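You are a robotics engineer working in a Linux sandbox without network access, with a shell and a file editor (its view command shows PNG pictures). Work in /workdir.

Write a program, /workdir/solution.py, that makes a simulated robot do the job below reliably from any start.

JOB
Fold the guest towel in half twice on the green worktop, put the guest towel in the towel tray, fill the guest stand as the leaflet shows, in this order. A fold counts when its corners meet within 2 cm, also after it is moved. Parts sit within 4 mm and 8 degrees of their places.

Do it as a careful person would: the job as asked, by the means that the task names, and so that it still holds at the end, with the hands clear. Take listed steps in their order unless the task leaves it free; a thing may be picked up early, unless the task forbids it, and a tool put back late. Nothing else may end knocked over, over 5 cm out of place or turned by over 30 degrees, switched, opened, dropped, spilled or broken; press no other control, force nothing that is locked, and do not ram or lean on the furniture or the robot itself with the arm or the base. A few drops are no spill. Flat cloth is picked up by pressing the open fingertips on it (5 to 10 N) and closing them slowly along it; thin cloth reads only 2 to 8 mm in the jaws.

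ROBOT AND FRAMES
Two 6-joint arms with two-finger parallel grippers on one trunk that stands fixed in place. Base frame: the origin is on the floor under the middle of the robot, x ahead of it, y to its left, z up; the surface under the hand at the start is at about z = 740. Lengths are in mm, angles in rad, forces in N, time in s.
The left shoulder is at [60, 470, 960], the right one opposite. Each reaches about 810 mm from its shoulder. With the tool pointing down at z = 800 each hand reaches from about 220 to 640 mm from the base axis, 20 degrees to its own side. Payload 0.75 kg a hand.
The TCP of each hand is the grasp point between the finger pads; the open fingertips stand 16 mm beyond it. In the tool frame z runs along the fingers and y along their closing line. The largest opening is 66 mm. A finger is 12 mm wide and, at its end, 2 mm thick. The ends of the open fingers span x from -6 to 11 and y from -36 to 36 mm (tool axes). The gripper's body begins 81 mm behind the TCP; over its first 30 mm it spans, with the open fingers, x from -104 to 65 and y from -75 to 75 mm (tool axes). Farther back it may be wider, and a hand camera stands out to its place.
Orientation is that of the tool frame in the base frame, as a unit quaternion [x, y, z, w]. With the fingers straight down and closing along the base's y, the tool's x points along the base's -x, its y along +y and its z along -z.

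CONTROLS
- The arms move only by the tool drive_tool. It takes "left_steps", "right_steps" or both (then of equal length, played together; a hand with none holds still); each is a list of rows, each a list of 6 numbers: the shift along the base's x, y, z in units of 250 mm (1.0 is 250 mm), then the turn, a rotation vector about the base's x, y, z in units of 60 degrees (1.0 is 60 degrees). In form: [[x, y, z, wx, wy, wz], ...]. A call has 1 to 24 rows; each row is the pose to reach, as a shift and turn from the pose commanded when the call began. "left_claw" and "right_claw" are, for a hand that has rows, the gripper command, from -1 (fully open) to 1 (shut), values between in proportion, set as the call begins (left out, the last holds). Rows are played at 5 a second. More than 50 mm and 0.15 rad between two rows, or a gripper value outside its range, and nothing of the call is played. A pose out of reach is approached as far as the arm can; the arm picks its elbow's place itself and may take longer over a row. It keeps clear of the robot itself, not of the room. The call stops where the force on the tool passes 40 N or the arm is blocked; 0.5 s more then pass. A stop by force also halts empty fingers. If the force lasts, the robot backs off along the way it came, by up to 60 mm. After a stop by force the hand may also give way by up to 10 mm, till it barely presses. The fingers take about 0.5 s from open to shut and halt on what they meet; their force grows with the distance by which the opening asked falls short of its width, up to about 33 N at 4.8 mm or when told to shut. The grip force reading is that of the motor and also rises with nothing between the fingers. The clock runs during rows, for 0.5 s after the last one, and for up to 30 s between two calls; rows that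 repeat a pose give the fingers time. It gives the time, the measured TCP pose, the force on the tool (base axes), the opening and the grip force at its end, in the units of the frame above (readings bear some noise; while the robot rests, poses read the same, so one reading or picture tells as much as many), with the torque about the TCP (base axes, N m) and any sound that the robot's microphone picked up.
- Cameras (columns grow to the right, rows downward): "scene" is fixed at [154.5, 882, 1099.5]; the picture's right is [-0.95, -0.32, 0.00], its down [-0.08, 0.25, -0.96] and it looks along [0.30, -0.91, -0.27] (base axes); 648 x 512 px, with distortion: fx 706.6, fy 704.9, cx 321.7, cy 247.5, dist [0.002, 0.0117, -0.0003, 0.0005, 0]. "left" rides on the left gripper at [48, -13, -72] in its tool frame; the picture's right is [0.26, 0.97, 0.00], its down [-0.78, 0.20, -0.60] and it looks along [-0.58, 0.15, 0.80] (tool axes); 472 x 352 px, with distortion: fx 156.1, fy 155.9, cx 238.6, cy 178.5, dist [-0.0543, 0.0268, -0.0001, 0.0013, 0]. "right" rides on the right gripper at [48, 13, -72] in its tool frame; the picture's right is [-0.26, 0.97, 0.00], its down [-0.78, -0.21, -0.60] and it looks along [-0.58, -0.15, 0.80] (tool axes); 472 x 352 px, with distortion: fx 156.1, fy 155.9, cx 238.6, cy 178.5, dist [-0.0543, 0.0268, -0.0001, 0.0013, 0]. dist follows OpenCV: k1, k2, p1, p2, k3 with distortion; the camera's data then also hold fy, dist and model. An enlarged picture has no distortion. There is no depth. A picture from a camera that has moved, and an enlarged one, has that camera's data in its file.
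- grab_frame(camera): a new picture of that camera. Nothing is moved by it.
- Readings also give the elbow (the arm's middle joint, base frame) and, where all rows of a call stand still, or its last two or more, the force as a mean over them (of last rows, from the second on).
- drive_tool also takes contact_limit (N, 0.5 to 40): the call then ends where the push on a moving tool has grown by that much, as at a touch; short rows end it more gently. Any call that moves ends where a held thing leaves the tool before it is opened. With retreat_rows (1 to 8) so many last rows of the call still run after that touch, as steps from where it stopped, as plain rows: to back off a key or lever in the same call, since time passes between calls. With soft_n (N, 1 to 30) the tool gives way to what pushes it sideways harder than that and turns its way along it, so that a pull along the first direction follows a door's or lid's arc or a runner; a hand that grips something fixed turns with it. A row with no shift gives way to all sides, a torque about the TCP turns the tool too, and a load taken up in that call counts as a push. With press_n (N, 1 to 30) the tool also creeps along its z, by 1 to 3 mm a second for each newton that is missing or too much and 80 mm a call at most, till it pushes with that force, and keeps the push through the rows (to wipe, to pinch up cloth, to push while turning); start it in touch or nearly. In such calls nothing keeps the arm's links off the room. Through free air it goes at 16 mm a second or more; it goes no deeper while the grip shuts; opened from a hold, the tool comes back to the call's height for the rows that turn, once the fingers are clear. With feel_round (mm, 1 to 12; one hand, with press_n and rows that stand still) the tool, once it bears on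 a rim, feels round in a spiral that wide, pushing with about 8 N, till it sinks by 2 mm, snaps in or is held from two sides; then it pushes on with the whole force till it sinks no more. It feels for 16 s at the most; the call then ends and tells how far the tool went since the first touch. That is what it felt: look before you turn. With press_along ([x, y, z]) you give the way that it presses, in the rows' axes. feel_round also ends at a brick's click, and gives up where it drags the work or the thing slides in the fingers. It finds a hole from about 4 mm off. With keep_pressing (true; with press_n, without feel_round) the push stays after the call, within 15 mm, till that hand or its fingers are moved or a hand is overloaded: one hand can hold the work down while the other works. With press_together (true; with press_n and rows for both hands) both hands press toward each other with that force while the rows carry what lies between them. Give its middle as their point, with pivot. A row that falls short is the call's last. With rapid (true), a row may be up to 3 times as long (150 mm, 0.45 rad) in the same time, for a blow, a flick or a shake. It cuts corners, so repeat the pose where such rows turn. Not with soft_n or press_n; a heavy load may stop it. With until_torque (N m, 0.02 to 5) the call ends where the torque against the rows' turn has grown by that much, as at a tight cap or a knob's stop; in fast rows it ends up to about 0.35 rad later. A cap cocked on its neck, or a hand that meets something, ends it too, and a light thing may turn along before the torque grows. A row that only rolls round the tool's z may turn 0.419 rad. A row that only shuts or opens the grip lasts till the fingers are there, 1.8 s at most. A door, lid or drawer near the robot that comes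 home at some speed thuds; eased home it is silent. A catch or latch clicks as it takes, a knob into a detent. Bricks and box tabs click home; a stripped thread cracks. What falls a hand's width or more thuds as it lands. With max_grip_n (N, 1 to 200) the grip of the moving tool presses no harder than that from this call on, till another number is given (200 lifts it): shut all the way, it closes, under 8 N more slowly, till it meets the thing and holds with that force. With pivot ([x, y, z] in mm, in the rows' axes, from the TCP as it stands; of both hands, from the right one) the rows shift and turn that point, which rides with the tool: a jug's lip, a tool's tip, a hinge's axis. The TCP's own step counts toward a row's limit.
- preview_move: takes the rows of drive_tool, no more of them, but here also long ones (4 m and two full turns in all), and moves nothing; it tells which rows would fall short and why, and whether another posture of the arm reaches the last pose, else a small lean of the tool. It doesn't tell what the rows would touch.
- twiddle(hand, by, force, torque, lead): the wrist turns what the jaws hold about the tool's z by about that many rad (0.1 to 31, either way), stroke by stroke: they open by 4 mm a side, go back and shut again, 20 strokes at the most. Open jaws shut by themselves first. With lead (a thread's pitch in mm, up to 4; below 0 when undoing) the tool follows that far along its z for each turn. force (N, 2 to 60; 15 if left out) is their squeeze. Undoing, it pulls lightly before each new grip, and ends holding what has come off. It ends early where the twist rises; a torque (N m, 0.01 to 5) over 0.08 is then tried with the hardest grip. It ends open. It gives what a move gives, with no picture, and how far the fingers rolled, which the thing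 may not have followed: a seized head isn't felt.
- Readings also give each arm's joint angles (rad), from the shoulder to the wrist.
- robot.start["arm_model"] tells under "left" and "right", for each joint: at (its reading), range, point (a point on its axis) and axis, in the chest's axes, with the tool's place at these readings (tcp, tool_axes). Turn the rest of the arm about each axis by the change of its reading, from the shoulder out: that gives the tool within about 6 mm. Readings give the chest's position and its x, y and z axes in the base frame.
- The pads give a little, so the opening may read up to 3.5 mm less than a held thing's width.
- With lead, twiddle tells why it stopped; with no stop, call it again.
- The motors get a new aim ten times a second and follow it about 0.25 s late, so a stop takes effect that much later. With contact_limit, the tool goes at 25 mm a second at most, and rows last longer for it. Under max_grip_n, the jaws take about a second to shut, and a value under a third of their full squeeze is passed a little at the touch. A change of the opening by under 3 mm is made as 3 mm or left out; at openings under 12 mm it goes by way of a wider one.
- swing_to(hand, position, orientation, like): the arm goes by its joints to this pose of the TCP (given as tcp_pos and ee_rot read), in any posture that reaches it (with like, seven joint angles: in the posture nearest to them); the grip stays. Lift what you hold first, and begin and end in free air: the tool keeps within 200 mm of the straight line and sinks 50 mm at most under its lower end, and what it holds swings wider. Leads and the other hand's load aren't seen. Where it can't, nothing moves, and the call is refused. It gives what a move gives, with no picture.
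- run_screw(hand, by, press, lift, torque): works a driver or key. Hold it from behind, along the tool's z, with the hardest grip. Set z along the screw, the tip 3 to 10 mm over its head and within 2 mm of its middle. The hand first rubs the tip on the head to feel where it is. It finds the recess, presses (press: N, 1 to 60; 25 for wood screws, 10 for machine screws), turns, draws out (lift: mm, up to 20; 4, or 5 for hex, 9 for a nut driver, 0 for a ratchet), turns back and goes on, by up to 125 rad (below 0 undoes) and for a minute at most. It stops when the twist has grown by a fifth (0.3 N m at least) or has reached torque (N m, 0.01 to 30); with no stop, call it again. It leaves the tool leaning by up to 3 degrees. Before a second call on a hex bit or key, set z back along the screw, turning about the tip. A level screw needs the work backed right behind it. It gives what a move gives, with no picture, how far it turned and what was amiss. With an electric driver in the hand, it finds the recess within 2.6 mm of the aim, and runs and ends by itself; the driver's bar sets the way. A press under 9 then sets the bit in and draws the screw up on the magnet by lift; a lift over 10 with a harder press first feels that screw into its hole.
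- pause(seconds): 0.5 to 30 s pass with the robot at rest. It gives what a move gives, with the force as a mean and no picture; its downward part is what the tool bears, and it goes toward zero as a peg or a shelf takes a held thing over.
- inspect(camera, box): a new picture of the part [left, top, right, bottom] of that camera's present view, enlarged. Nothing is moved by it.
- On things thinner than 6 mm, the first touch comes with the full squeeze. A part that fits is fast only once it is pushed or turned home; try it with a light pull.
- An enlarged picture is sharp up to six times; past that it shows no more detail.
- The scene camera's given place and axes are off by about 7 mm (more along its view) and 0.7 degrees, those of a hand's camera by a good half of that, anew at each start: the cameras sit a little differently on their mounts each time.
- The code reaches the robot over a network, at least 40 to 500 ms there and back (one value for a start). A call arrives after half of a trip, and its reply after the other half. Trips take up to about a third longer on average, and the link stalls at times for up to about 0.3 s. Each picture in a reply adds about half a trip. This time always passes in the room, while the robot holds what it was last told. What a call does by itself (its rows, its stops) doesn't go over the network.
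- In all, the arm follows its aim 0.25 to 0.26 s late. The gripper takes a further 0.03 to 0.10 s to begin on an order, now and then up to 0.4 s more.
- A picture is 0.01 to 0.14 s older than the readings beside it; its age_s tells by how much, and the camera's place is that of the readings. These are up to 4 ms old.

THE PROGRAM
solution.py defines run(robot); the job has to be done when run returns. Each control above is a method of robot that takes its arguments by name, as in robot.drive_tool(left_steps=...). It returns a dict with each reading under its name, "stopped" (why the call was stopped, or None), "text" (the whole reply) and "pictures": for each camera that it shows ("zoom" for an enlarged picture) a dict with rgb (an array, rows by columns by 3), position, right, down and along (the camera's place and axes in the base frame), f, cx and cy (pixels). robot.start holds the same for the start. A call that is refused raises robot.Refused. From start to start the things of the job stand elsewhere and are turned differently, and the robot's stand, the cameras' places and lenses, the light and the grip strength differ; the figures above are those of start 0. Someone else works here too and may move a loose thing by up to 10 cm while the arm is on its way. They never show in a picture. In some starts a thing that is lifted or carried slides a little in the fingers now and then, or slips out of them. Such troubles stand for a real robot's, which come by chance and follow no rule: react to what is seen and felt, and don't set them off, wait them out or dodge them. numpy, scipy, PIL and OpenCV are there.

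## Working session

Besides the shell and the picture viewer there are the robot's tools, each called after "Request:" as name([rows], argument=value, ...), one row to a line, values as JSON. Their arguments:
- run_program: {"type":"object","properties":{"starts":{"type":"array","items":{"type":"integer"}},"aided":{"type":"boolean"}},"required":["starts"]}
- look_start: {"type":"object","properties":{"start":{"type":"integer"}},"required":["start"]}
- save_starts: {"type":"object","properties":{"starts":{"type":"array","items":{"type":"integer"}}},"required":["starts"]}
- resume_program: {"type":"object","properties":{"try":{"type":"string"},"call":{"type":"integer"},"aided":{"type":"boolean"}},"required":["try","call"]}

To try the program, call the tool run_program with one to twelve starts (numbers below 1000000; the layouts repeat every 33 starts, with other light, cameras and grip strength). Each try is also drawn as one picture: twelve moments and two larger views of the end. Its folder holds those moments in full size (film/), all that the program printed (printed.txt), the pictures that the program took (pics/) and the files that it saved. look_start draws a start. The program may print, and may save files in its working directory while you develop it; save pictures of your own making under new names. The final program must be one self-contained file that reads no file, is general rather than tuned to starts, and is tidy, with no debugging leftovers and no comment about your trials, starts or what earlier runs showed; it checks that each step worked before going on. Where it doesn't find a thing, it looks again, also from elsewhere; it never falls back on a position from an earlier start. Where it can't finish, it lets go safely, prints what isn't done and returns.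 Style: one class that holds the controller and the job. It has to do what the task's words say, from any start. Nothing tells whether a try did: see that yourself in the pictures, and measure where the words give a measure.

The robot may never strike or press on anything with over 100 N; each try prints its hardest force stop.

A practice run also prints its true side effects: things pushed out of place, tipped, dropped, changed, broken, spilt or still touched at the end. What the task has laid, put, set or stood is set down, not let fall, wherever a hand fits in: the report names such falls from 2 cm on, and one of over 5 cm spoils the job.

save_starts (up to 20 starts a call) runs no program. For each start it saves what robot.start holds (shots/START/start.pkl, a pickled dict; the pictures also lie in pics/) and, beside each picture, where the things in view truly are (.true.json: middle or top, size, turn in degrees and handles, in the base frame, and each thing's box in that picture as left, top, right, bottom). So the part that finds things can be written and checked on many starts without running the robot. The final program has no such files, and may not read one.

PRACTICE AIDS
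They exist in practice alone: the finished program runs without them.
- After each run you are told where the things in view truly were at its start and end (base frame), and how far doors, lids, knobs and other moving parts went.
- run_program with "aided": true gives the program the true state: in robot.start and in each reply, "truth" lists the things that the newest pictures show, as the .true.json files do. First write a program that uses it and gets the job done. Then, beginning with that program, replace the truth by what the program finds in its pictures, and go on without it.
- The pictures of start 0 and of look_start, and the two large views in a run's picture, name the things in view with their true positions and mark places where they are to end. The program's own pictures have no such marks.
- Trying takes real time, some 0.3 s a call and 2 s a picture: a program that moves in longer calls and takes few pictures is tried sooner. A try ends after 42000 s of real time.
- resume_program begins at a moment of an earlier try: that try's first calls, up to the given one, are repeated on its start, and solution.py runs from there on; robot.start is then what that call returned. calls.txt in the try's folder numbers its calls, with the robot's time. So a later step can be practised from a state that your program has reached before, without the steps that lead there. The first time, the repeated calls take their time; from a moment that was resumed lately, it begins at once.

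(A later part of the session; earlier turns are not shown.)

```bash
cd /workdir; cat src/60_towel.py
```

```text
    # ------------------------------------------------------------------ making room

    def choose_bench(self):
        """Where and along which heading to fold: clear of what stays put, with all grips within reach."""
        centres = box_points(np.arange(380, 541, 8.0), np.arange(-260, 101, 8.0), TABLE)
        cloth = box_points(np.linspace(-120, 130, 11), np.linspace(-150, 150, 13), 5)
        options = []
        for way in np.arange(0.3, 1.01, 0.1):
            frame = turn(UP * way).T
            points = centres[:, None] + cloth @ frame
            margin = sample(self.ground.margin.astype(np.float32), to_cells(points)[..., ::-1])
            room = np.minimum(self.clearance(points, PARTS + ["towel"]), np.where(margin > 0, margin, -60)).min(1)
            merit = 40 * (1 - np.exp(-room / 25)) - 0.1 * length(centres - (430, -80, TABLE)) - 15 * abs(way - 0.6)
            for hand, place, heading_off in (("left", (-90, 118), 0), ("right", (-80, -118), 0),
                                             ("left", (90, 115), -np.pi / 2), ("right", (-85, 135), -np.pi / 2)):
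                rot = self.hem_axes(way + heading_off, SIDES[hand], 0.12, 0.38)
                for lift in (0, 30):
                    merit -= 30 * ~self.reaches(hand, centres + at(place, lift) @ frame - TIP * rot[:, 2], rot)
            options.append(Bag(middle=centres[merit.argmax()], way=way, merit=merit.max(), room=room[merit.argmax()]))
        return max(options, key=lambda option: option.merit)

    def out_of_the_way(self, points, thing, spare=15.0):
        """Whether the thing, at these points, is safe from the cloth and from the hands that fold it."""
        tall = thing.size[2] > 20
        local = np.abs((points - self.bench.middle) @ turn(UP * self.bench.way))[..., :2]
        gap = length(np.maximum(local - (110, 140), 0)) - (105 if tall else 55)
        swept = np.vstack([np.argwhere(self.ground.towel), to_cells(ring(0, 50, (0, HANGERS["left"][1]), (HANGERS["left"][0], 0)))])
        around = ndimage.distance_transform_edt(~paint(MAP_SHAPE, [swept[:, ::-1]])) * CELL
        cells = tuple(np.moveaxis(np.clip(to_cells(points).astype(int), 0, np.array(MAP_SHAPE) - 1), -1, 0))
        return np.minimum(gap, around[cells] - (45 if tall else 20)) > thing.size[1] + spare

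    def clear_bench(self):
        """Sets the parts aside that stand where the towel is to be handled."""
        for _ in range(2 * len(PARTS)):
            things = [thing for thing in map(self.things.get, PARTS)
                      if thing.known and not self.out_of_the_way(self.place_of(thing)[0], thing, 0)]
            if not things:
                return
            thing = max(things, key=lambda one: self.plan_detour(one, self.out_of_the_way).worth + 0.1 * one.size[2])
            self.bring(thing, lambda: self.out_of_the_way(self.place_of(thing)[0], thing, 0),
                       lambda: self.plan_parking(thing))

    def plan_parking(self, thing):
        plan = self.plan_detour(thing, self.out_of_the_way)
        return plan if plan.merit > -10 else self.plan_detour(thing)

    # ------------------------------------------------------------------ holding cloth

    @staticmethod
    def hem_axes(way, side, roll, tilt):
        """Fingers that close along a heading, the hand leaned back by `roll` and to its camera's side by `tilt`."""
        return turn(np.cross(heading(way), UP) * roll) @ tool_axes(way - side * np.pi / 2, tilt)

    def hem_pose(self, hand, tips, way, roll=0.0, tilt=0.3, side=None):
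        """The pose with the fingertips at a point, leaned otherwise where reach or the crossbeam ask for it."""
        for eased in np.arange(roll, roll - 0.7, -0.05):
            rot = self.hem_axes(way, side or SIDES[hand], eased, tilt)
            rot = self.within_reach(hand, tips - TIP * rot[:, 2], rot)[1]
            if self.reaches(hand, tips - TIP * rot[:, 2], rot, ARM_LENGTH):
                break
        return tips - TIP * rot[:, 2], rot

    def edge_pose(self, hand, edge, way, opening, roll, tilt, side=None):
        """The pose with one fingertip on the worktop just outside an edge and the other on the cloth."""
        tips = edge + heading(way) * (opening / 2 * np.cos(roll) - 5) + UP * opening / 2 * np.sin(roll)
        pos, rot = self.hem_pose(hand, tips, way, roll, tilt, side)
        return pos + UP * 6 * abs(rot[2, 0]), rot

    def top_pose(self, hand, point, yaws, opening):
        """The pose with both fingertips on the cloth, at the first of these yaws that can be had."""
        for yaw in yaws:
            for tilt in np.arange(0, 0.76, 0.04):
                rot = tool_axes(yaw, tilt)
                pos = at(point, TABLE + 6 * np.sin(tilt)) - TIP * rot[:, 2]
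                if (self.reaches(hand, pos + np.outer((0, 40), UP), rot).all()
                        and self.hand_clearance(pos + 5 * UP, rot, opening, ["towel"]) > 0):
                    return pos, rot
        return None

    def holds_cloth(self, hand):
        return 0.5 < self.width(hand) < 25

    def pinch(self, poses, opening, hover=18):
        """Presses the fingertips down, shuts them and lifts. Lets go again unless every hand has cloth."""
        def above(*heights):
            return {hand: [(pos + UP * height, rot) for height in heights] for hand, (pos, rot) in poses.items()}

        self.follow(above(hover + 17, hover), grip=dict.fromkeys(poses, opening), hold=1, max_grip_n=FULL_GRIP)
        self.settle({hand: way[0] for hand, way in above(hover).items()}, 1.5)
        self.follow(above(hover / 3), pace=6, hold=1)
        self.stay(poses, 7, press_n=7, press_along=[0, 0, -1])
        self.note("pressed", [(self.pose(h)[0] - poses[h][0]).round(1) for h in poses], pic=False)  # DEBUG
        self.stay(poses, 3, grip=0, press_n=7, press_along=[0, 0, -1])
        try:
            self.carry(above(35), pace=15, hold=1)
            self.note("pinched")  # DEBUG
            return True
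        except Trouble:
            self.note("missed")  # DEBUG
            self.follow(above(8), pace=15)
            self.stay(poses, 2, grip=opening + 6)
            self.follow(above(50))
            return False

    def carry(self, paths, **options):
        self.follow(paths, **options)
        if not all(map(self.holds_cloth, paths)):
            raise Trouble("the towel slipped out")

    def abreast(self, hem, span, *stages, aside=0.0):
        """Paths for the two hands side by side. A stage is (ahead of the hem, above the worktop, roll)."""
        ahead, left = heading(hem.way), heading(hem.way + np.pi / 2)
        return {hand: [self.hem_pose(hand, hem.middle + left * (side * span / 2 + aside) + ahead * far + UP * high, hem.way, roll)
                       for far, high, roll in stages] for hand, side in SIDES.items()}

    def bench_line(self, ahead, left=0.0):
        return Bag(middle=self.bench.middle + turn(UP * self.bench.way) @ (ahead, left, 0), way=self.bench.way)

    def let_towel_down(self):
        """Lays down what the hands still hold, drawn out so that its lower end lies free, and opens them."""
        holders = [hand for hand in HANDS if self.holds_cloth(hand)]
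        self.rest(*[hand for hand in HANDS if hand not in holders])
        poses = {hand: self.pose(hand) for hand in holders}
        if len(holders) == 1 and poses[holders[0]][0][2] > TABLE + 70:
            hand = holders[0]
            points = [self.bench_line(far).middle + UP * high for far, high in ((-120, 500), (-90, 380), (130, 150), (90, 60))]
            self.follow({hand: [self.within_reach(hand, p, tool_axes(self.outward(hand, p))) for p in points]}, pace=25)
        elif holders:
            self.follow({hand: [self.within_reach(hand, at(pos, min(pos[2], TABLE + 70)), tool_axes(bearing(rot[:, 1]) - np.pi / 2, 0.35))]
                         for hand, (pos, rot) in poses.items()})
        if holders:
            self.stay(holders, 2, grip=OPEN)
        self.rest(*HANDS)

    # ------------------------------------------------------------------ opening the towel out

    def heap_end(self, earlier=None):
        """The towel's middle, and a pose to pinch it just inside the end that sticks out most and that the right hand gets at."""
        points = MAP_POINTS[self.ground.towel]
        if not len(points):
            raise Trouble("the towel isn't to be seen")
        middle = at(points.mean(0), TABLE)
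        worth = length(points - middle[:2] + (25, 0)) + (0 if earlier is None else 25 * (length(points - earlier[:2]) < 40))
        for _ in range(8):
            tip = at(points[worth.argmax()], TABLE)
            inward = unit(at(points[length(points - tip[:2]) < 80].mean(0), TABLE) - tip)
            pose = self.top_pose("right", tip + 45 * inward, self.outward("right", tip) + np.array([0, 0.6, -0.6]), 56)
            if pose:
                return Bag(middle=middle, tip=tip, inward=inward, pose=pose)
            worth[length(points - tip[:2]) < 60] = 0
        raise Trouble("the towel is out of reach")

    def lift_heap(self):
        """Hangs the towel from the right hand by one of its ends."""
        self.rest("left")
        for attempt in range(6):
            end = self.heap_end()
            self.travel({"right": self.viewpoint("right", end.tip + 45 * end.inward, 130)}, grip={"right": OPEN})
            seen = self.see_towel("right") is not None
            before, end = end, self.heap_end(end.tip)
            if not seen or length(end.tip - before.tip) > 25:
                self.travel({"right": self.viewpoint("right", end.middle, 280)})
                self.see_towel("right")
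            elif self.pinch({"right": (end.pose[0] + end.inward * (0, 8, -6)[attempt % 3], end.pose[1])}, 56, 26):
                break
        else:
            raise Trouble("the fingers don't get hold of the towel")
        pos, hanger = self.pose("right")[0], HANGERS["right"]
        points = pos + 55 * UP, at(end.middle, TABLE + 260), at((end.middle + hanger) / 2, TABLE + 480), hanger
        self.carry({"right": [self.hanging_pose("right", point) for point in points]})

    def hanging_pose(self, hand, pos, tilt=0.3):
        return self.within_reach(hand, pos, tool_axes(self.outward(hand, pos), tilt))

    def take_lowest_point(self, hand):
        """Takes the lowest point of the hanging towel, from the side and from below. Returns how far down it was."""
        def pose(back, aside, up, tilt=1.5):
            return aim + turn(UP * way) @ (-back, aside * SIDES[hand], up), tool_axes(way, tilt)

        def sight(back, aside, up):
            self.follow({hand: [pose(back, aside, up)]}, hold=4, grip={hand: OPEN}, max_grip_n=FULL_GRIP)
            return self.lowest_ray(hand, self.pose(holder)[0], np.hypot(back + 72, aside))

        holder = OTHER[hand]
        for attempt in range(4):
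            way, aim = -SIDES[hand] * (np.pi / 2 + 0.2 * (attempt % 2)), at(HANGERS[holder], TABLE + 240)
            self.follow({hand: [pose(210, 30, 30, 1.5 if attempt else 0.8)]}, grip={hand: OPEN}, pace=40)
            for _ in range(5):
                origin, ray = sight(170, -15, 0)
                point = origin + ray * 242 / length(ray[:2])
                if point[2] < aim[2] + 45:
                    break
                self.carry({holder: [self.hanging_pose(holder, self.pose(holder)[0] - UP * min(point[2] - aim[2], 110), 0.8)]})
            aim, information = point, 0.15 * np.eye(3) - 0.145 * np.outer(ray, ray)
            pull = information @ aim
            for station in ((100, -60, 5), (75, 50, 8)):
                if abs(aim[2] - TABLE - 250) > 100 or length((aim - HANGERS[holder])[:2]) > 150:
                    raise Trouble("the towel's lowest point isn't to be made out")
                origin, ray = sight(*station)
                across = np.eye(3) - np.outer(ray, ray)
                information, pull = information + across, pull + across @ origin
                aim += np.clip(np.linalg.solve(information, pull) - aim, -70, 70) * (1, 1, 0.9)
                self.note("tip", aim, pic=None)  # DEBUG
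            self.follow({hand: [pose(45, 0, -15), pose(2, 0, -15), pose(-3 * attempt, 0, 11 + 3 * attempt)]}, pace=18, hold=1)
            self.stay([hand], 3, grip=0)
            self.note("took", length(self.pose(holder)[0] - self.pose(hand)[0]))  # DEBUG
            if not self.holds_cloth(holder):
                raise Trouble("the towel slipped out")
            if self.holds_cloth(hand):
                return length(self.pose(holder)[0] - self.pose(hand)[0])
        raise Trouble("the fingers miss the hanging towel")

    def draw_apart(self, low, goal, toward, slope, axes):
        """Takes the lower hand to a goal while the upper one swings down round it by `slope`, toward a heading."""
        poses = {hand: self.pose(hand) for hand in (low, OTHER[low])}
        reach = max(length(poses["left"][0] - poses["right"][0]) - 10, 85)
        paths = {hand: [] for hand in poses}
        for part in np.linspace(0.2, 1, 5):
            first = poses[low][0] + (goal - poses[low][0]) * part
            second = first + (heading(toward) * np.sin(slope * part) + UP * np.cos(slope * part)) * reach
            for (hand, (_, rot)), pos in zip(poses.items(), (first, second)):
                paths[hand].append(self.within_reach(hand, pos, turn(rotvec(axes[hand] @ rot.T) * part) @ rot))
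        self.carry(paths, hold=3)

    def take_diagonal(self):
        """Passes the towel from hand to hand by its lowest point till it hangs at full length, by opposite corners.

        Returns the lower hand.
        """
        for hand in HANDS * 5:
            if self.take_lowest_point(hand) > 392 and self.width("left") < 7:
                return hand
            side, holder = SIDES[hand], OTHER[hand]
            self.draw_apart(hand, HANGERS[hand], -side * np.pi / 2, 2.3,
                            {hand: tool_axes(-side * 1.05, 1.2), holder: tool_axes(side * 1.3, 0.9)})
            self.stay([holder], 3, grip=OPEN)
            self.note("passed")  # DEBUG
        raise Trouble("the towel doesn't fall open")

    def take_second_corner(self, low):
        """Draws the towel over the worktop by its diagonal, which lays the two free corners out, and takes the nearer."""
        def place(hand, far, high):
            return self.bench.middle + ahead * far + UP * high + right * ((hand == "right") * reach - 205)

        reach, way = length(self.pose("left")[0] - self.pose("right")[0]), self.bench.way / 2
        ahead, right = heading(way), heading(way - np.pi / 2)
        axes = {"left": tool_axes(way - np.pi / 2, 0.6), "right": tool_axes(way + 1.1, 0.4)}
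        self.draw_apart(low, place(low, -85, 290), way - SIDES[low] * np.pi / 2, np.pi / 2, axes)
        self.carry({hand: [self.within_reach(hand, place(hand, *stage), axes[hand])
                           for stage in ((-125, 245), (-85, 190), (-15, 125), (75, 90))] for hand in HANDS}, hold=1, pace=20)
        self.move("right", place("right", 75, 60) - 25 * right, hold=1)
        self.stay(["right"], 2, grip=OPEN)
        corner = self.pose("left")[0]
        flap = corner + 120 * right - 150 * ahead
        for attempt in range(3):
            self.travel({"right": self.viewpoint("right", flap, 200, way + 0.3 + 0.3 * attempt)}, grip={"right": OPEN})
            outline = self.see_towel("right")
            self.note("crown", [(int(length(c.tip - corner)), round(c.flaw, 1)) for c in self.flat_corners(outline)] if outline else None)  # DEBUG
            flaps = [one for one in (self.flat_corners(outline) if outline else [])
                     if 150 < length(one.tip - corner) < 290 and one.flaw < 7]
            if flaps:
                pose = self.top_pose("right", flaps[0].tip + (38, 44, 34)[attempt] * flaps[0].inward, 
                                     bearing(flaps[0].inward) + np.array([0, 0.3, -0.3, 0.6, -0.6, 0.9, -0.9]), 44)
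                if pose and self.pinch({"right": pose}, 44):
                    return
        raise Trouble("no second corner is to be had")

    def spread_out(self):
        """Hangs the towel by the two corners and lays its lower half out flat. Returns the lower hem."""
        line, span = self.bench_line(-110), 215
        rising = self.abreast(line, span, (130, 200, 0), (-15, 420, 0))
        rising["right"][0] = self.abreast(line, 90, (20, 180, 0))["right"][0]
        self.carry(rising, hold=4)
        self.note("edge")  # DEBUG
        self.carry(self.abreast(line, span, (-15, 395, 0), (8, 355, 0), (200, 170, 0), (215, 90, 0), (200, 35, 0)), pace=20, hold=1)
        self.stay(HANDS, 2, grip=50)
        self.follow(self.abreast(line, span, (190, 100, 0)))
        return Bag(**vars(self.bench_line(-90)), width=SHORT)

    # ------------------------------------------------------------------ folding

    def look_down(self, middle, way):
        """Both hands' outlines of the towel, from its two sides."""
        self.follow(self.abreast(Bag(middle=middle, way=way), 230, (0, 190, 0)), hold=2, grip=dict.fromkeys(HANDS, OPEN))
        return [self.see_towel(hand) for hand in HANDS]

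    def find_hem(self, hem):
        """The pair of clean corners, a hem's width apart, that is most like the hem expected."""
        outlines = self.look_down(hem.middle + 40 * heading(hem.way), hem.way)
        corners = [corner for outline in outlines if outline for corner in self.flat_corners(outline)]
        self.note("dump", [(c.tip[:2].astype(int).tolist(), round(c.flaw, 1)) for c in corners])  # DEBUG
        options = []
        for left in corners:
            for right in corners:
                found = self.hem_between(left.tip, right.tip)
                skew = max(abs(wrap(bearing(one.inward) - found.way + side * np.pi / 4)) for one, side in ((left, 1), (right, -1)))
                if abs(found.width - hem.width) < 18 and abs(wrap(found.way - hem.way)) < 0.7 and skew < 0.3:
                    options.append((left.flaw + right.flaw, found))
        if not options:
            raise Trouble("the towel's hem doesn't lie flat")
        return min(options, key=lambda option: option[0])[1]

    def take_hem(self, find, opening, roll, tilt):
        """Both hands take the hem that `find` gives, each close to a corner."""
        for _ in range(5):
            hem = find()
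            span = hem.width - 2 * INSET
            self.follow(self.abreast(hem, max(span, 200), (15, 150, 0)))
            self.follow(self.abreast(hem, span + 20, (15, 75, 0)), hold=2, grip=dict.fromkeys(HANDS, opening))
            corners = self.see_corners(hem, 22)
            self.note("hover", corners, pic=None)  # DEBUG
            if all(corner is not None for corner in corners):
                hem = self.hem_between(*corners)
                poses = {hand: self.edge_pose(hand, corner + INSET * unit(hem.middle - corner), hem.way, opening, roll, tilt)
                         for hand, corner in zip(HANDS, corners)}
                if self.pinch(poses, opening):
                    return hem
        raise Trouble("the fingers don't get hold of the hem")

    def fold(self, hem, size, sense, roll, height, bite, aside=0.0):
        """Hangs the cloth by the hem, lays its lower half down and brings the hem back over to the lower corners.

        With sense 1 the crease ends up on the far side, with -1 on the near side.
        """
        span, hang, half = hem.width - 2 * INSET, size - bite, size / 2
        self.carry(self.abreast(hem, span, (half / 2, 0.55 * hang, 0), (half / 2, hang + 20, 0)))
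        foot = Bag(**vars(self.bench_line(-sense * half / 2)), width=hem.width)
        self.carry(self.abreast(self.bench_line(-sense * half / 2, -sense * self.V.get("pre", 10)), span, (-40 * sense, hang + 22, 0)), hold=5, pace=25)
        self.note("hang")  # DEBUG
        stages = (45, hang - 18, 0), (half + 45, hang - half - 12, 0), (0.8 * half, 0.6 * half, 0.2 * roll)
        self.carry(self.abreast(foot, span, *[(sense * far, high, lean) for far, high, lean in stages]), pace=20)
        for far, high, lean, within in ((bite + 50, 65, 0.6 * roll, 60), (bite + 14, height + 18, roll, 25)):
            self.carry(self.abreast(foot, span, (sense * far, high, lean), aside=aside), pace=15, hold=2)
            corners = self.see_corners(foot, within, sense)
            self.note("back", corners)  # DEBUG
            if all(corner is not None for corner in corners):
                foot = self.hem_between(*corners)
            elif within > 30:
                raise Trouble("the lower corners don't lie flat")
        self.carry(self.abreast(foot, span, (sense * bite, height, roll), aside=aside), pace=10, hold=1)
        self.note("end")  # DEBUG
        self.stay(HANDS, 2, grip=44)
        self.follow(self.abreast(foot, span + 10, (sense * (bite - 15), height + 12, roll), (sense * (bite - 25), height + 50, roll), aside=aside), pace=20)
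        return Bag(middle=foot.middle + heading(foot.way) * sense * half / 2, way=foot.way)

    def measure_fold(self, sheet, size):
        """Where the folded towel lies. It is no bigger than it should be only if its corners meet."""
        for _ in range(2):
            before, sheet = sheet, self.sheet(self.look_down(sheet.middle, sheet.way), sheet.way)
            if length(sheet.middle - before.middle) < 35:
                break
        self.note("sheet", sheet)  # DEBUG
        if (np.abs(sheet.size - size) > (30, 35)).any() or sheet.fill < 0.8:
            raise Trouble("the towel's corners don't meet")
        return sheet

    def fold_twice(self, hem):
        def left_edge():
            vars(sheet).update(vars(self.measure_fold(sheet, (LONG / 2, SHORT))))
            way = sheet.way - np.pi / 2
            return Bag(middle=sheet.middle - heading(way) * sheet.size[1] / 2, way=way, width=sheet.size[0])

        sheet = self.fold(self.take_hem(lambda: self.find_hem(hem), 36, 0.1, 0.35), LONG, 1, 0.5, 18, 22, self.V.get("aside", -8))
        sheet = self.fold(self.take_hem(left_edge, 46, 0.15, 0.4), SHORT, self.V["sense"], self.V["roll"], 26, self.V["bite"])
        return sheet

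    # ------------------------------------------------------------------ the tray

    def stow(self, pack):
        """Takes the folded towel by its open end and draws it into the tray."""
        hand, tray, size, roll = "right", self.things["tray"], LONG / 2, 0.25

        def path(origin, way, *stages):
            return {hand: [self.hem_pose(hand, origin + heading(way) * far + UP * high, way, lean, 0.0, 1)
                           for far, high, lean in stages]}

        for _ in range(4):
            pack = self.measure_fold(pack, (SHORT / 2, size))
            way = pack.way + np.pi / 2
            edge = pack.middle - heading(way) * pack.size[1] / 2
            self.rest("left")
            self.follow(path(edge, way, (20, 110, 0)), hold=2)
            if length(self.sheet([self.see_towel(hand, TABLE + 12)], pack.way).middle - pack.middle) > 15:
                continue
            if self.pinch({hand: self.edge_pose(hand, edge, way, 50, roll, 0.0, 1)}, 50, 28):
                break
        else:
            raise Trouble("the fingers don't get hold of the folded towel")
        hang = size - 30
        self.carry(path(edge, way, (30, 50, roll), (0.4 * size, 0.7 * hang, 0), (0.6 * size, hang + 55, 0)), pace=20, hold=2)
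        self.note("lift")  # DEBUG
        middle, rot = self.place_of(tray)
        way = bearing(rot[:, 1] * np.sign(rot[0, 1]))
        end = middle + heading(way) * (size / 2 + 5) + 4 * UP
        self.carry(path(end, way, (15, hang + 55, 0)), pace=25, hold=4)
        self.note("over")  # DEBUG
        self.carry(path(end, way, (15, hang + 8, 0), (-50, hang - 22, roll), (-0.8 * hang, 0.35 * hang, roll),
                        (25 - size, 22, roll)), pace=15, hold=2)
        self.stay([hand], 2, grip=50)
        self.follow(path(end, way, (17 - size, 47, roll), (10 - size, 85, roll)), pace=20)
        self.travel({hand: self.viewpoint(hand, middle, 240)}, grip={hand: OPEN})
        self.note("stowed", self.sheet([self.see_towel(hand, TABLE + 20)], way), self.place_of(tray)[0])  # DEBUG
```

```bash
cd /workdir; cat src/40_cloth_vision.py; cat dev/w2.py dev/tl.py dev/build.sh dev/t.sh
```

```text
    # ------------------------------------------------------------------ seeing the towel

    def towel_outline(self, view, z=CLOTH):
        """The towel's outline at height z, anticlockwise in 2 mm steps, and where it is seen against something else."""
        mask = np.isin(view.labels, [LABEL[name] for name in ("orange", "red", "wood")])
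        for thing in self.things.values():
            if thing.known and set(thing.colours) & {"red", "wood", "yellow"}:
                pos, rot = self.place_of(thing)
                if (pos - view.pos) @ view.rot[2] > 60:
                    mask &= ~grow(paint(mask.shape, [project(view, pos + piece @ rot.T) for piece in thing.pieces]), 2)
        cells = np.indices(MAP_SHAPE).transpose(1, 2, 0)
        seen = (np.dstack([from_cells(cells), np.full(MAP_SHAPE, z)]) - view.pos) @ view.rot.T
        pixels = np.clip(seen[..., :2] / np.maximum(seen[..., 2:], 1e-3) * view.focal + view.centre, -9, 9000)
        labels = sample(view.labels, pixels, outside=LABEL["hidden"])
        cover = sample(cv2.GaussianBlur(mask.astype(np.float32), (0, 0), 0.7), pixels, True)
        patches, count = ndimage.label(cv2.morphologyEx((cover > 0.5).astype(np.uint8), cv2.MORPH_OPEN, np.ones((2, 2))))
        near = length(from_cells(cells) - view.pos[:2]) < 2.2 * (view.pos[2] - z)
        worth = ndimage.sum(near & (labels == LABEL["orange"]), patches, np.arange(count + 1)) * (np.arange(count + 1) > 0)
        if worth.max() * CELL ** 2 < 2500:
            return None
        patch = grow(patches == worth.argmax(), 2)
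        fine = cv2.resize(cover * patch, None, fx=2, fy=2) > 0.5
        contours = cv2.findContours(fine.astype(np.uint8), cv2.RETR_EXTERNAL, cv2.CHAIN_APPROX_NONE)[0]
        points = from_cells(max(contours, key=len)[:, 0, ::-1] / 2 - 0.25)
        points = ndimage.gaussian_filter1d(points, 1.0, axis=0, mode="wrap")
        points = np.vstack([points, points[0]])
        way = np.r_[0, np.cumsum(length(np.diff(points, axis=0)))]
        points = np.stack([np.interp(np.arange(0, way[-1], 2.0), way, column) for column in points.T], 1)
        hidden = grow(labels == LABEL["hidden"], 3.5)
        clear = sample(hidden.astype(np.uint8), to_cells(points)[None, :, ::-1], outside=1)[0] == 0
        return Bag(points=points, clear=clear, mask=(cover > 0.5) & patch, hidden=hidden,
                   shade=sample(view.tone[..., 2].astype(np.float32), pixels, True))

    @staticmethod
    def flat_corners(outline):
        """The outline's right-angled corners, best first. A low `flaw` means straight edges and even shade."""
        points, count = outline.points, len(outline.points)
        ahead, behind = (unit(np.roll(points, -k, 0) - points) for k in (14, -14))
        sharpness = (ahead * behind).sum(1) - 9 * (ahead[:, 0] * behind[:, 1] < ahead[:, 1] * behind[:, 0])
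        corners = []
        for i in np.nonzero((sharpness == ndimage.maximum_filter1d(sharpness, 21, mode="wrap")) & (sharpness > -0.5))[0]:
            lines, bends = [], []
            for side in (1, -1):
                index = (i + side * np.arange(3, 23)) % count
                index = index[:np.argmin(np.r_[outline.clear[index], False])]
                if len(index) < 12:
                    break
                near = points[index]
                way = np.linalg.svd(near - near.mean(0))[2][0]
                way = way * np.sign(way @ (near[-1] - near[0]))
                lines.append((near.mean(0), way)), bends.append(np.std(near @ [-way[1], way[0]]))
            if len(lines) < 2:
                continue
            (a, u), (b, v) = lines
            skew = abs(np.arcsin(np.clip(u @ v, -1, 1)))
            if skew > 0.6:
                continue
            tip = a + u * np.linalg.solve(np.c_[u, -v], b - a)[0]
            grid = np.stack(np.meshgrid(np.arange(5, 56, 2.0), np.arange(5, 56, 2.0)), -1).reshape(-1, 2)
            grid = grid[length(grid) < 62]
            cells = to_cells(tip + grid @ np.array([u, v]))[None, :, ::-1]
            free = sample(outline.hidden.astype(np.uint8), cells)[0] == 0
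            shade = sample(cv2.GaussianBlur(outline.shade, (0, 0), 1.0), cells, True)[0][free]
            uneven = np.std(shade) if free.mean() > 0.5 else 0.1
            flaw = skew / 0.12 + max(bends) / 0.8 + uneven / 0.025 + length(tip - points[i]) / 4
            corners.append(Bag(tip=at(tip, TABLE), inward=unit(at(u + v, 0)), flaw=flaw))
        return sorted(corners, key=lambda corner: corner.flaw)

    @staticmethod
    def corner_near(outline, guess, edges, within):
        """The corner close to a guess whose edges run off in these two directions, or None."""
        if outline is None:
            return None
        local = (outline.points[outline.clear] - guess[:2]) @ edges[:, :2].T
        near = local[length(local) < within + 15]
        if not len(near):
            return None
        tip = near[near.sum(1).argmin()].copy()
        for k in (0, 1, 0, 1):
            across, along = (local - tip).T[[k, 1 - k]]
            band = (along > 12) & (along < 36) & (np.abs(across) < 0.8 * along)
            if band.sum() < 4:
                return None
            tip[k] += np.median(across[band])
        return at(guess + tip @ edges, TABLE) if length(tip) < within else None

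    def see_towel(self, hand, z=CLOTH):
        """Takes a picture, brings the map up to date with it and returns the towel's outline."""
        outline = self.towel_outline(self.look(hand, THINGS), z)
        if outline is not None:
            self.ground.towel = largest(outline.mask | self.ground.towel & outline.hidden)
        return outline

    def see_corners(self, hem, within, sense=1):
        """Each hand's corner of a hem, or None. With sense 1 the cloth lies beyond the hem, with -1 before it."""
        ahead, left = heading(hem.way), heading(hem.way + np.pi / 2)
        return [self.corner_near(self.see_towel(hand), hem.middle + left * side * hem.width / 2,
                                 np.array([ahead * sense, -left * side]), within) for hand, side in SIDES.items()]

    @staticmethod
    def hem_between(left, right):
        return Bag(middle=(left + right) / 2, way=bearing(left - right) - np.pi / 2, width=length(left - right))

    def sheet(self, outlines, way):
        """The smallest rectangle round the towel as these outlines have it, its first axis close to a heading."""
        outlines = [outline for outline in outlines if outline is not None]
        if not outlines:
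            raise Trouble("the towel isn't to be seen")
        mask = np.any([one.mask for one in outlines], 0) & np.all([one.mask | one.hidden for one in outlines], 0)
        points = MAP_POINTS[largest(ndimage.binary_opening(mask, np.ones((3, 3))))]
        if len(points) < 100:
            raise Trouble("the pictures of the towel disagree")
        middle, _, angle = cv2.minAreaRect(points.astype(np.float32))
        way += wrap(np.radians(angle) - way, np.pi / 2)
        size = np.ptp(points @ turn(UP * way)[:2, :2], axis=0)
        return Bag(middle=at(middle, TABLE), way=way, size=size, fill=len(points) * CELL ** 2 / size.prod())

    def lowest_ray(self, hand, top, distance):
        """The camera's place, and its ray to the cloth just above the lowest point of the hanging towel."""
        view = self.picture(hand)
        warm = (view.tone[..., 0] > 0.5) & (view.tone[..., 1] < 0.1) & (view.tone[..., 2] > -2.6)
        patches, _ = ndimage.label(ndimage.binary_opening(warm, np.ones((3, 3))))
        plumb = project(view, top + box_points(np.arange(-50, 51, 10), 0, -np.arange(20, 340, 10.0)))
        hits = sample(patches.astype(np.float32), plumb[None])[0].astype(int)
        if not hits.any():
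            raise Trouble("the hanging towel isn't to be seen")
        pixels = np.argwhere(patches == np.bincount(hits[hits > 0]).argmax())[:, ::-1]
        rays = np.c_[(pixels - view.centre) / view.focal, np.ones(len(pixels))] @ view.rot
        points = rays * distance / length(rays[:, :2])[:, None]
        above = points - points[np.argsort(points[:, 2])[:6]].mean(0)
        near = length(above[:, :2]) < 45
        return view.pos, unit(points[near][np.argsort(np.abs(above[near, 2] - 25))[:60]].mean(0))
def exp(x):
    j=begin(x); vs=[dict(sense=-1,roll=-0.2,bite=38),dict(sense=-1,roll=-0.4,bite=38),dict(sense=-1,roll=-0.2,bite=38)]
    for k,V in enumerate(vs):
        try:
            notes(j,V)
            if k: j.survey()
            j.bench=j.choose_bench(); print('CYCLE',V,fmt(j.bench))
            j.clear_bench()
            j.lift_heap(); j.take_second_corner(j.take_diagonal())
            p=j.fold_twice(j.spread_out())
            if k==len(vs)-1: j.stow(p)
            else: j.measure_fold(p,(140,200))
        except Trouble as t:
            print('TROUBLE',len(x.log),t); j.let_towel_down(); j.note('down')
    j.rest(*HANDS)
def truth(x,name):
    import h as H
    return x.truths.get(H.NAME.get(name,name),{})
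def C(j): return j.F(j.robot.corners())
def intool(j,h,r=90):
    return {k:((c-j.pose(h)[0])@j.pose(h)[1]).round(0).tolist() for k,c in enumerate(C(j)) if length(c-j.pose(h)[0])<r}
def snap(j,tag,P=(380,-150,850),r=260,cams=()):
    x=j.robot; x.szoom(np.array(P),r)
    for c in cams: x.grab_frame(camera=c)
    print(x.tag(),tag,C(j).round(0).astype(int).tolist(),'L',j.pose('left')[0].round(0),j.width('left'),'R',j.pose('right')[0].round(0),j.width('right'))
def begin(x):
    import h as H
    j=Job(x); x.job=j; j.calibrate_fingers(); j.survey(); j.F=H.frame(j); return j
def variant():
    import os
    f='/workdir/dev/var.txt'; v=open(f).read().split()
    if os.getcwd().startswith('/workdir/runs'): open(f,'w').write(' '.join(v[1:]+v[:1]))
    print('variant',v[0]); return eval('dict(%s)'%v[0])
def watch(j):
    x=j.robot; rl=j.release; fh=j.fit_held
    def release(h,p):
        n=j.held[h].thing.name
        try: rl(h,p)
        finally: T=truth(x,n); print('   true',len(x.log),T.get('foot_top_z',[0])[0],T.get('tilt',0))
    def fit(v,h):
        fh(v,h); print('   held',(h.debug[0]*[1,1,1,57,1]).round(1),h.debug[1],'%.2f %.2f'%h.debug[2:4],j.width(v.camera))
    j.release=release; j.fit_held=fit
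def fmt(v):
    if isinstance(v,Bag): return '{'+' '.join(k[:3]+'='+fmt(w) for k,w in vars(v).items())+'}'
    if isinstance(v,(list,tuple)) or isinstance(v,np.ndarray) and v.ndim: return '['+','.join(map(fmt,v))+']'
    if isinstance(v,(float,np.floating)): return '%.0f'%v if abs(v)>=10 else '%.1f'%v if abs(v)>=1.5 else '%.2g'%round(v,2)
    return str(v)
def notes(j,V={}):
    x=j.robot; j.V=V
    def note(tag,*a,pic=True):
        if pic:
            x.szoom(j.bench.middle+UP*max(30,(max(j.pose(h)[0][2] for h in HANDS)-740)*0.6),270)
            if tag in('pinched','missed','took','end'): [x.grab_frame(camera=h) for h in HANDS if j.width(h)<30]
        B=lambda p:((np.array(p)-j.bench.middle)@turn(UP*j.bench.way)).round().astype(int)
        if tag in('hover','back'): a=[[None if c is None else B(c)[:2] for c in a[0]]]
        if tag=='tip': c=C(j); a=[a[0]-c[c[:,2].argmin()],max(j.pose(h)[0][2] for h in HANDS)-a[0][2]]
        s=' '.join(map(fmt,a))
        if 'truth' in x.start and tag not in('pressed','tip'):
            s+=' '+(' '.join(h[0]+fmt(j.width(h))+str(intool(j,h,75)).replace('.0','').replace(' ','') for h in HANDS if j.width(h)<30) if tag in('pinched','missed','took') else 'C'+fmt(B(C(j))))
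        print(len(x.log),'t%d'%j.state['clock'],tag,s)
    j.note=note
#!/bin/bash
# build.sh experiment.py [replay upto]
cd /workdir; cat src/[0-8]*.py > dev/job.py
( cat src/[0-8]*.py; echo; echo; cat dev/tl.py dev/$1; echo "
def run(robot):
    import sys; sys.path.insert(0,'/workdir/dev'); import h
    h.harness(robot,exp,${2:+'$2'}${2:+,}$3)" ) > solution.py
python3 -c "import ast;ast.parse(open('/workdir/solution.py').read())"
#!/bin/bash
W=400 N=999 ./o.sh $1 $2 | grep -Ev "${X:-PLAN|sunk|t[0-9]+ (pressed|tip|edge|hover|back|hang|end|passed|down|pinched) }" | sed -E '/crown|dump/s/ C\[.*//; s/^CYCLE.*\} \{/CYCLE {/' | cut -c1-${W:-130}
```

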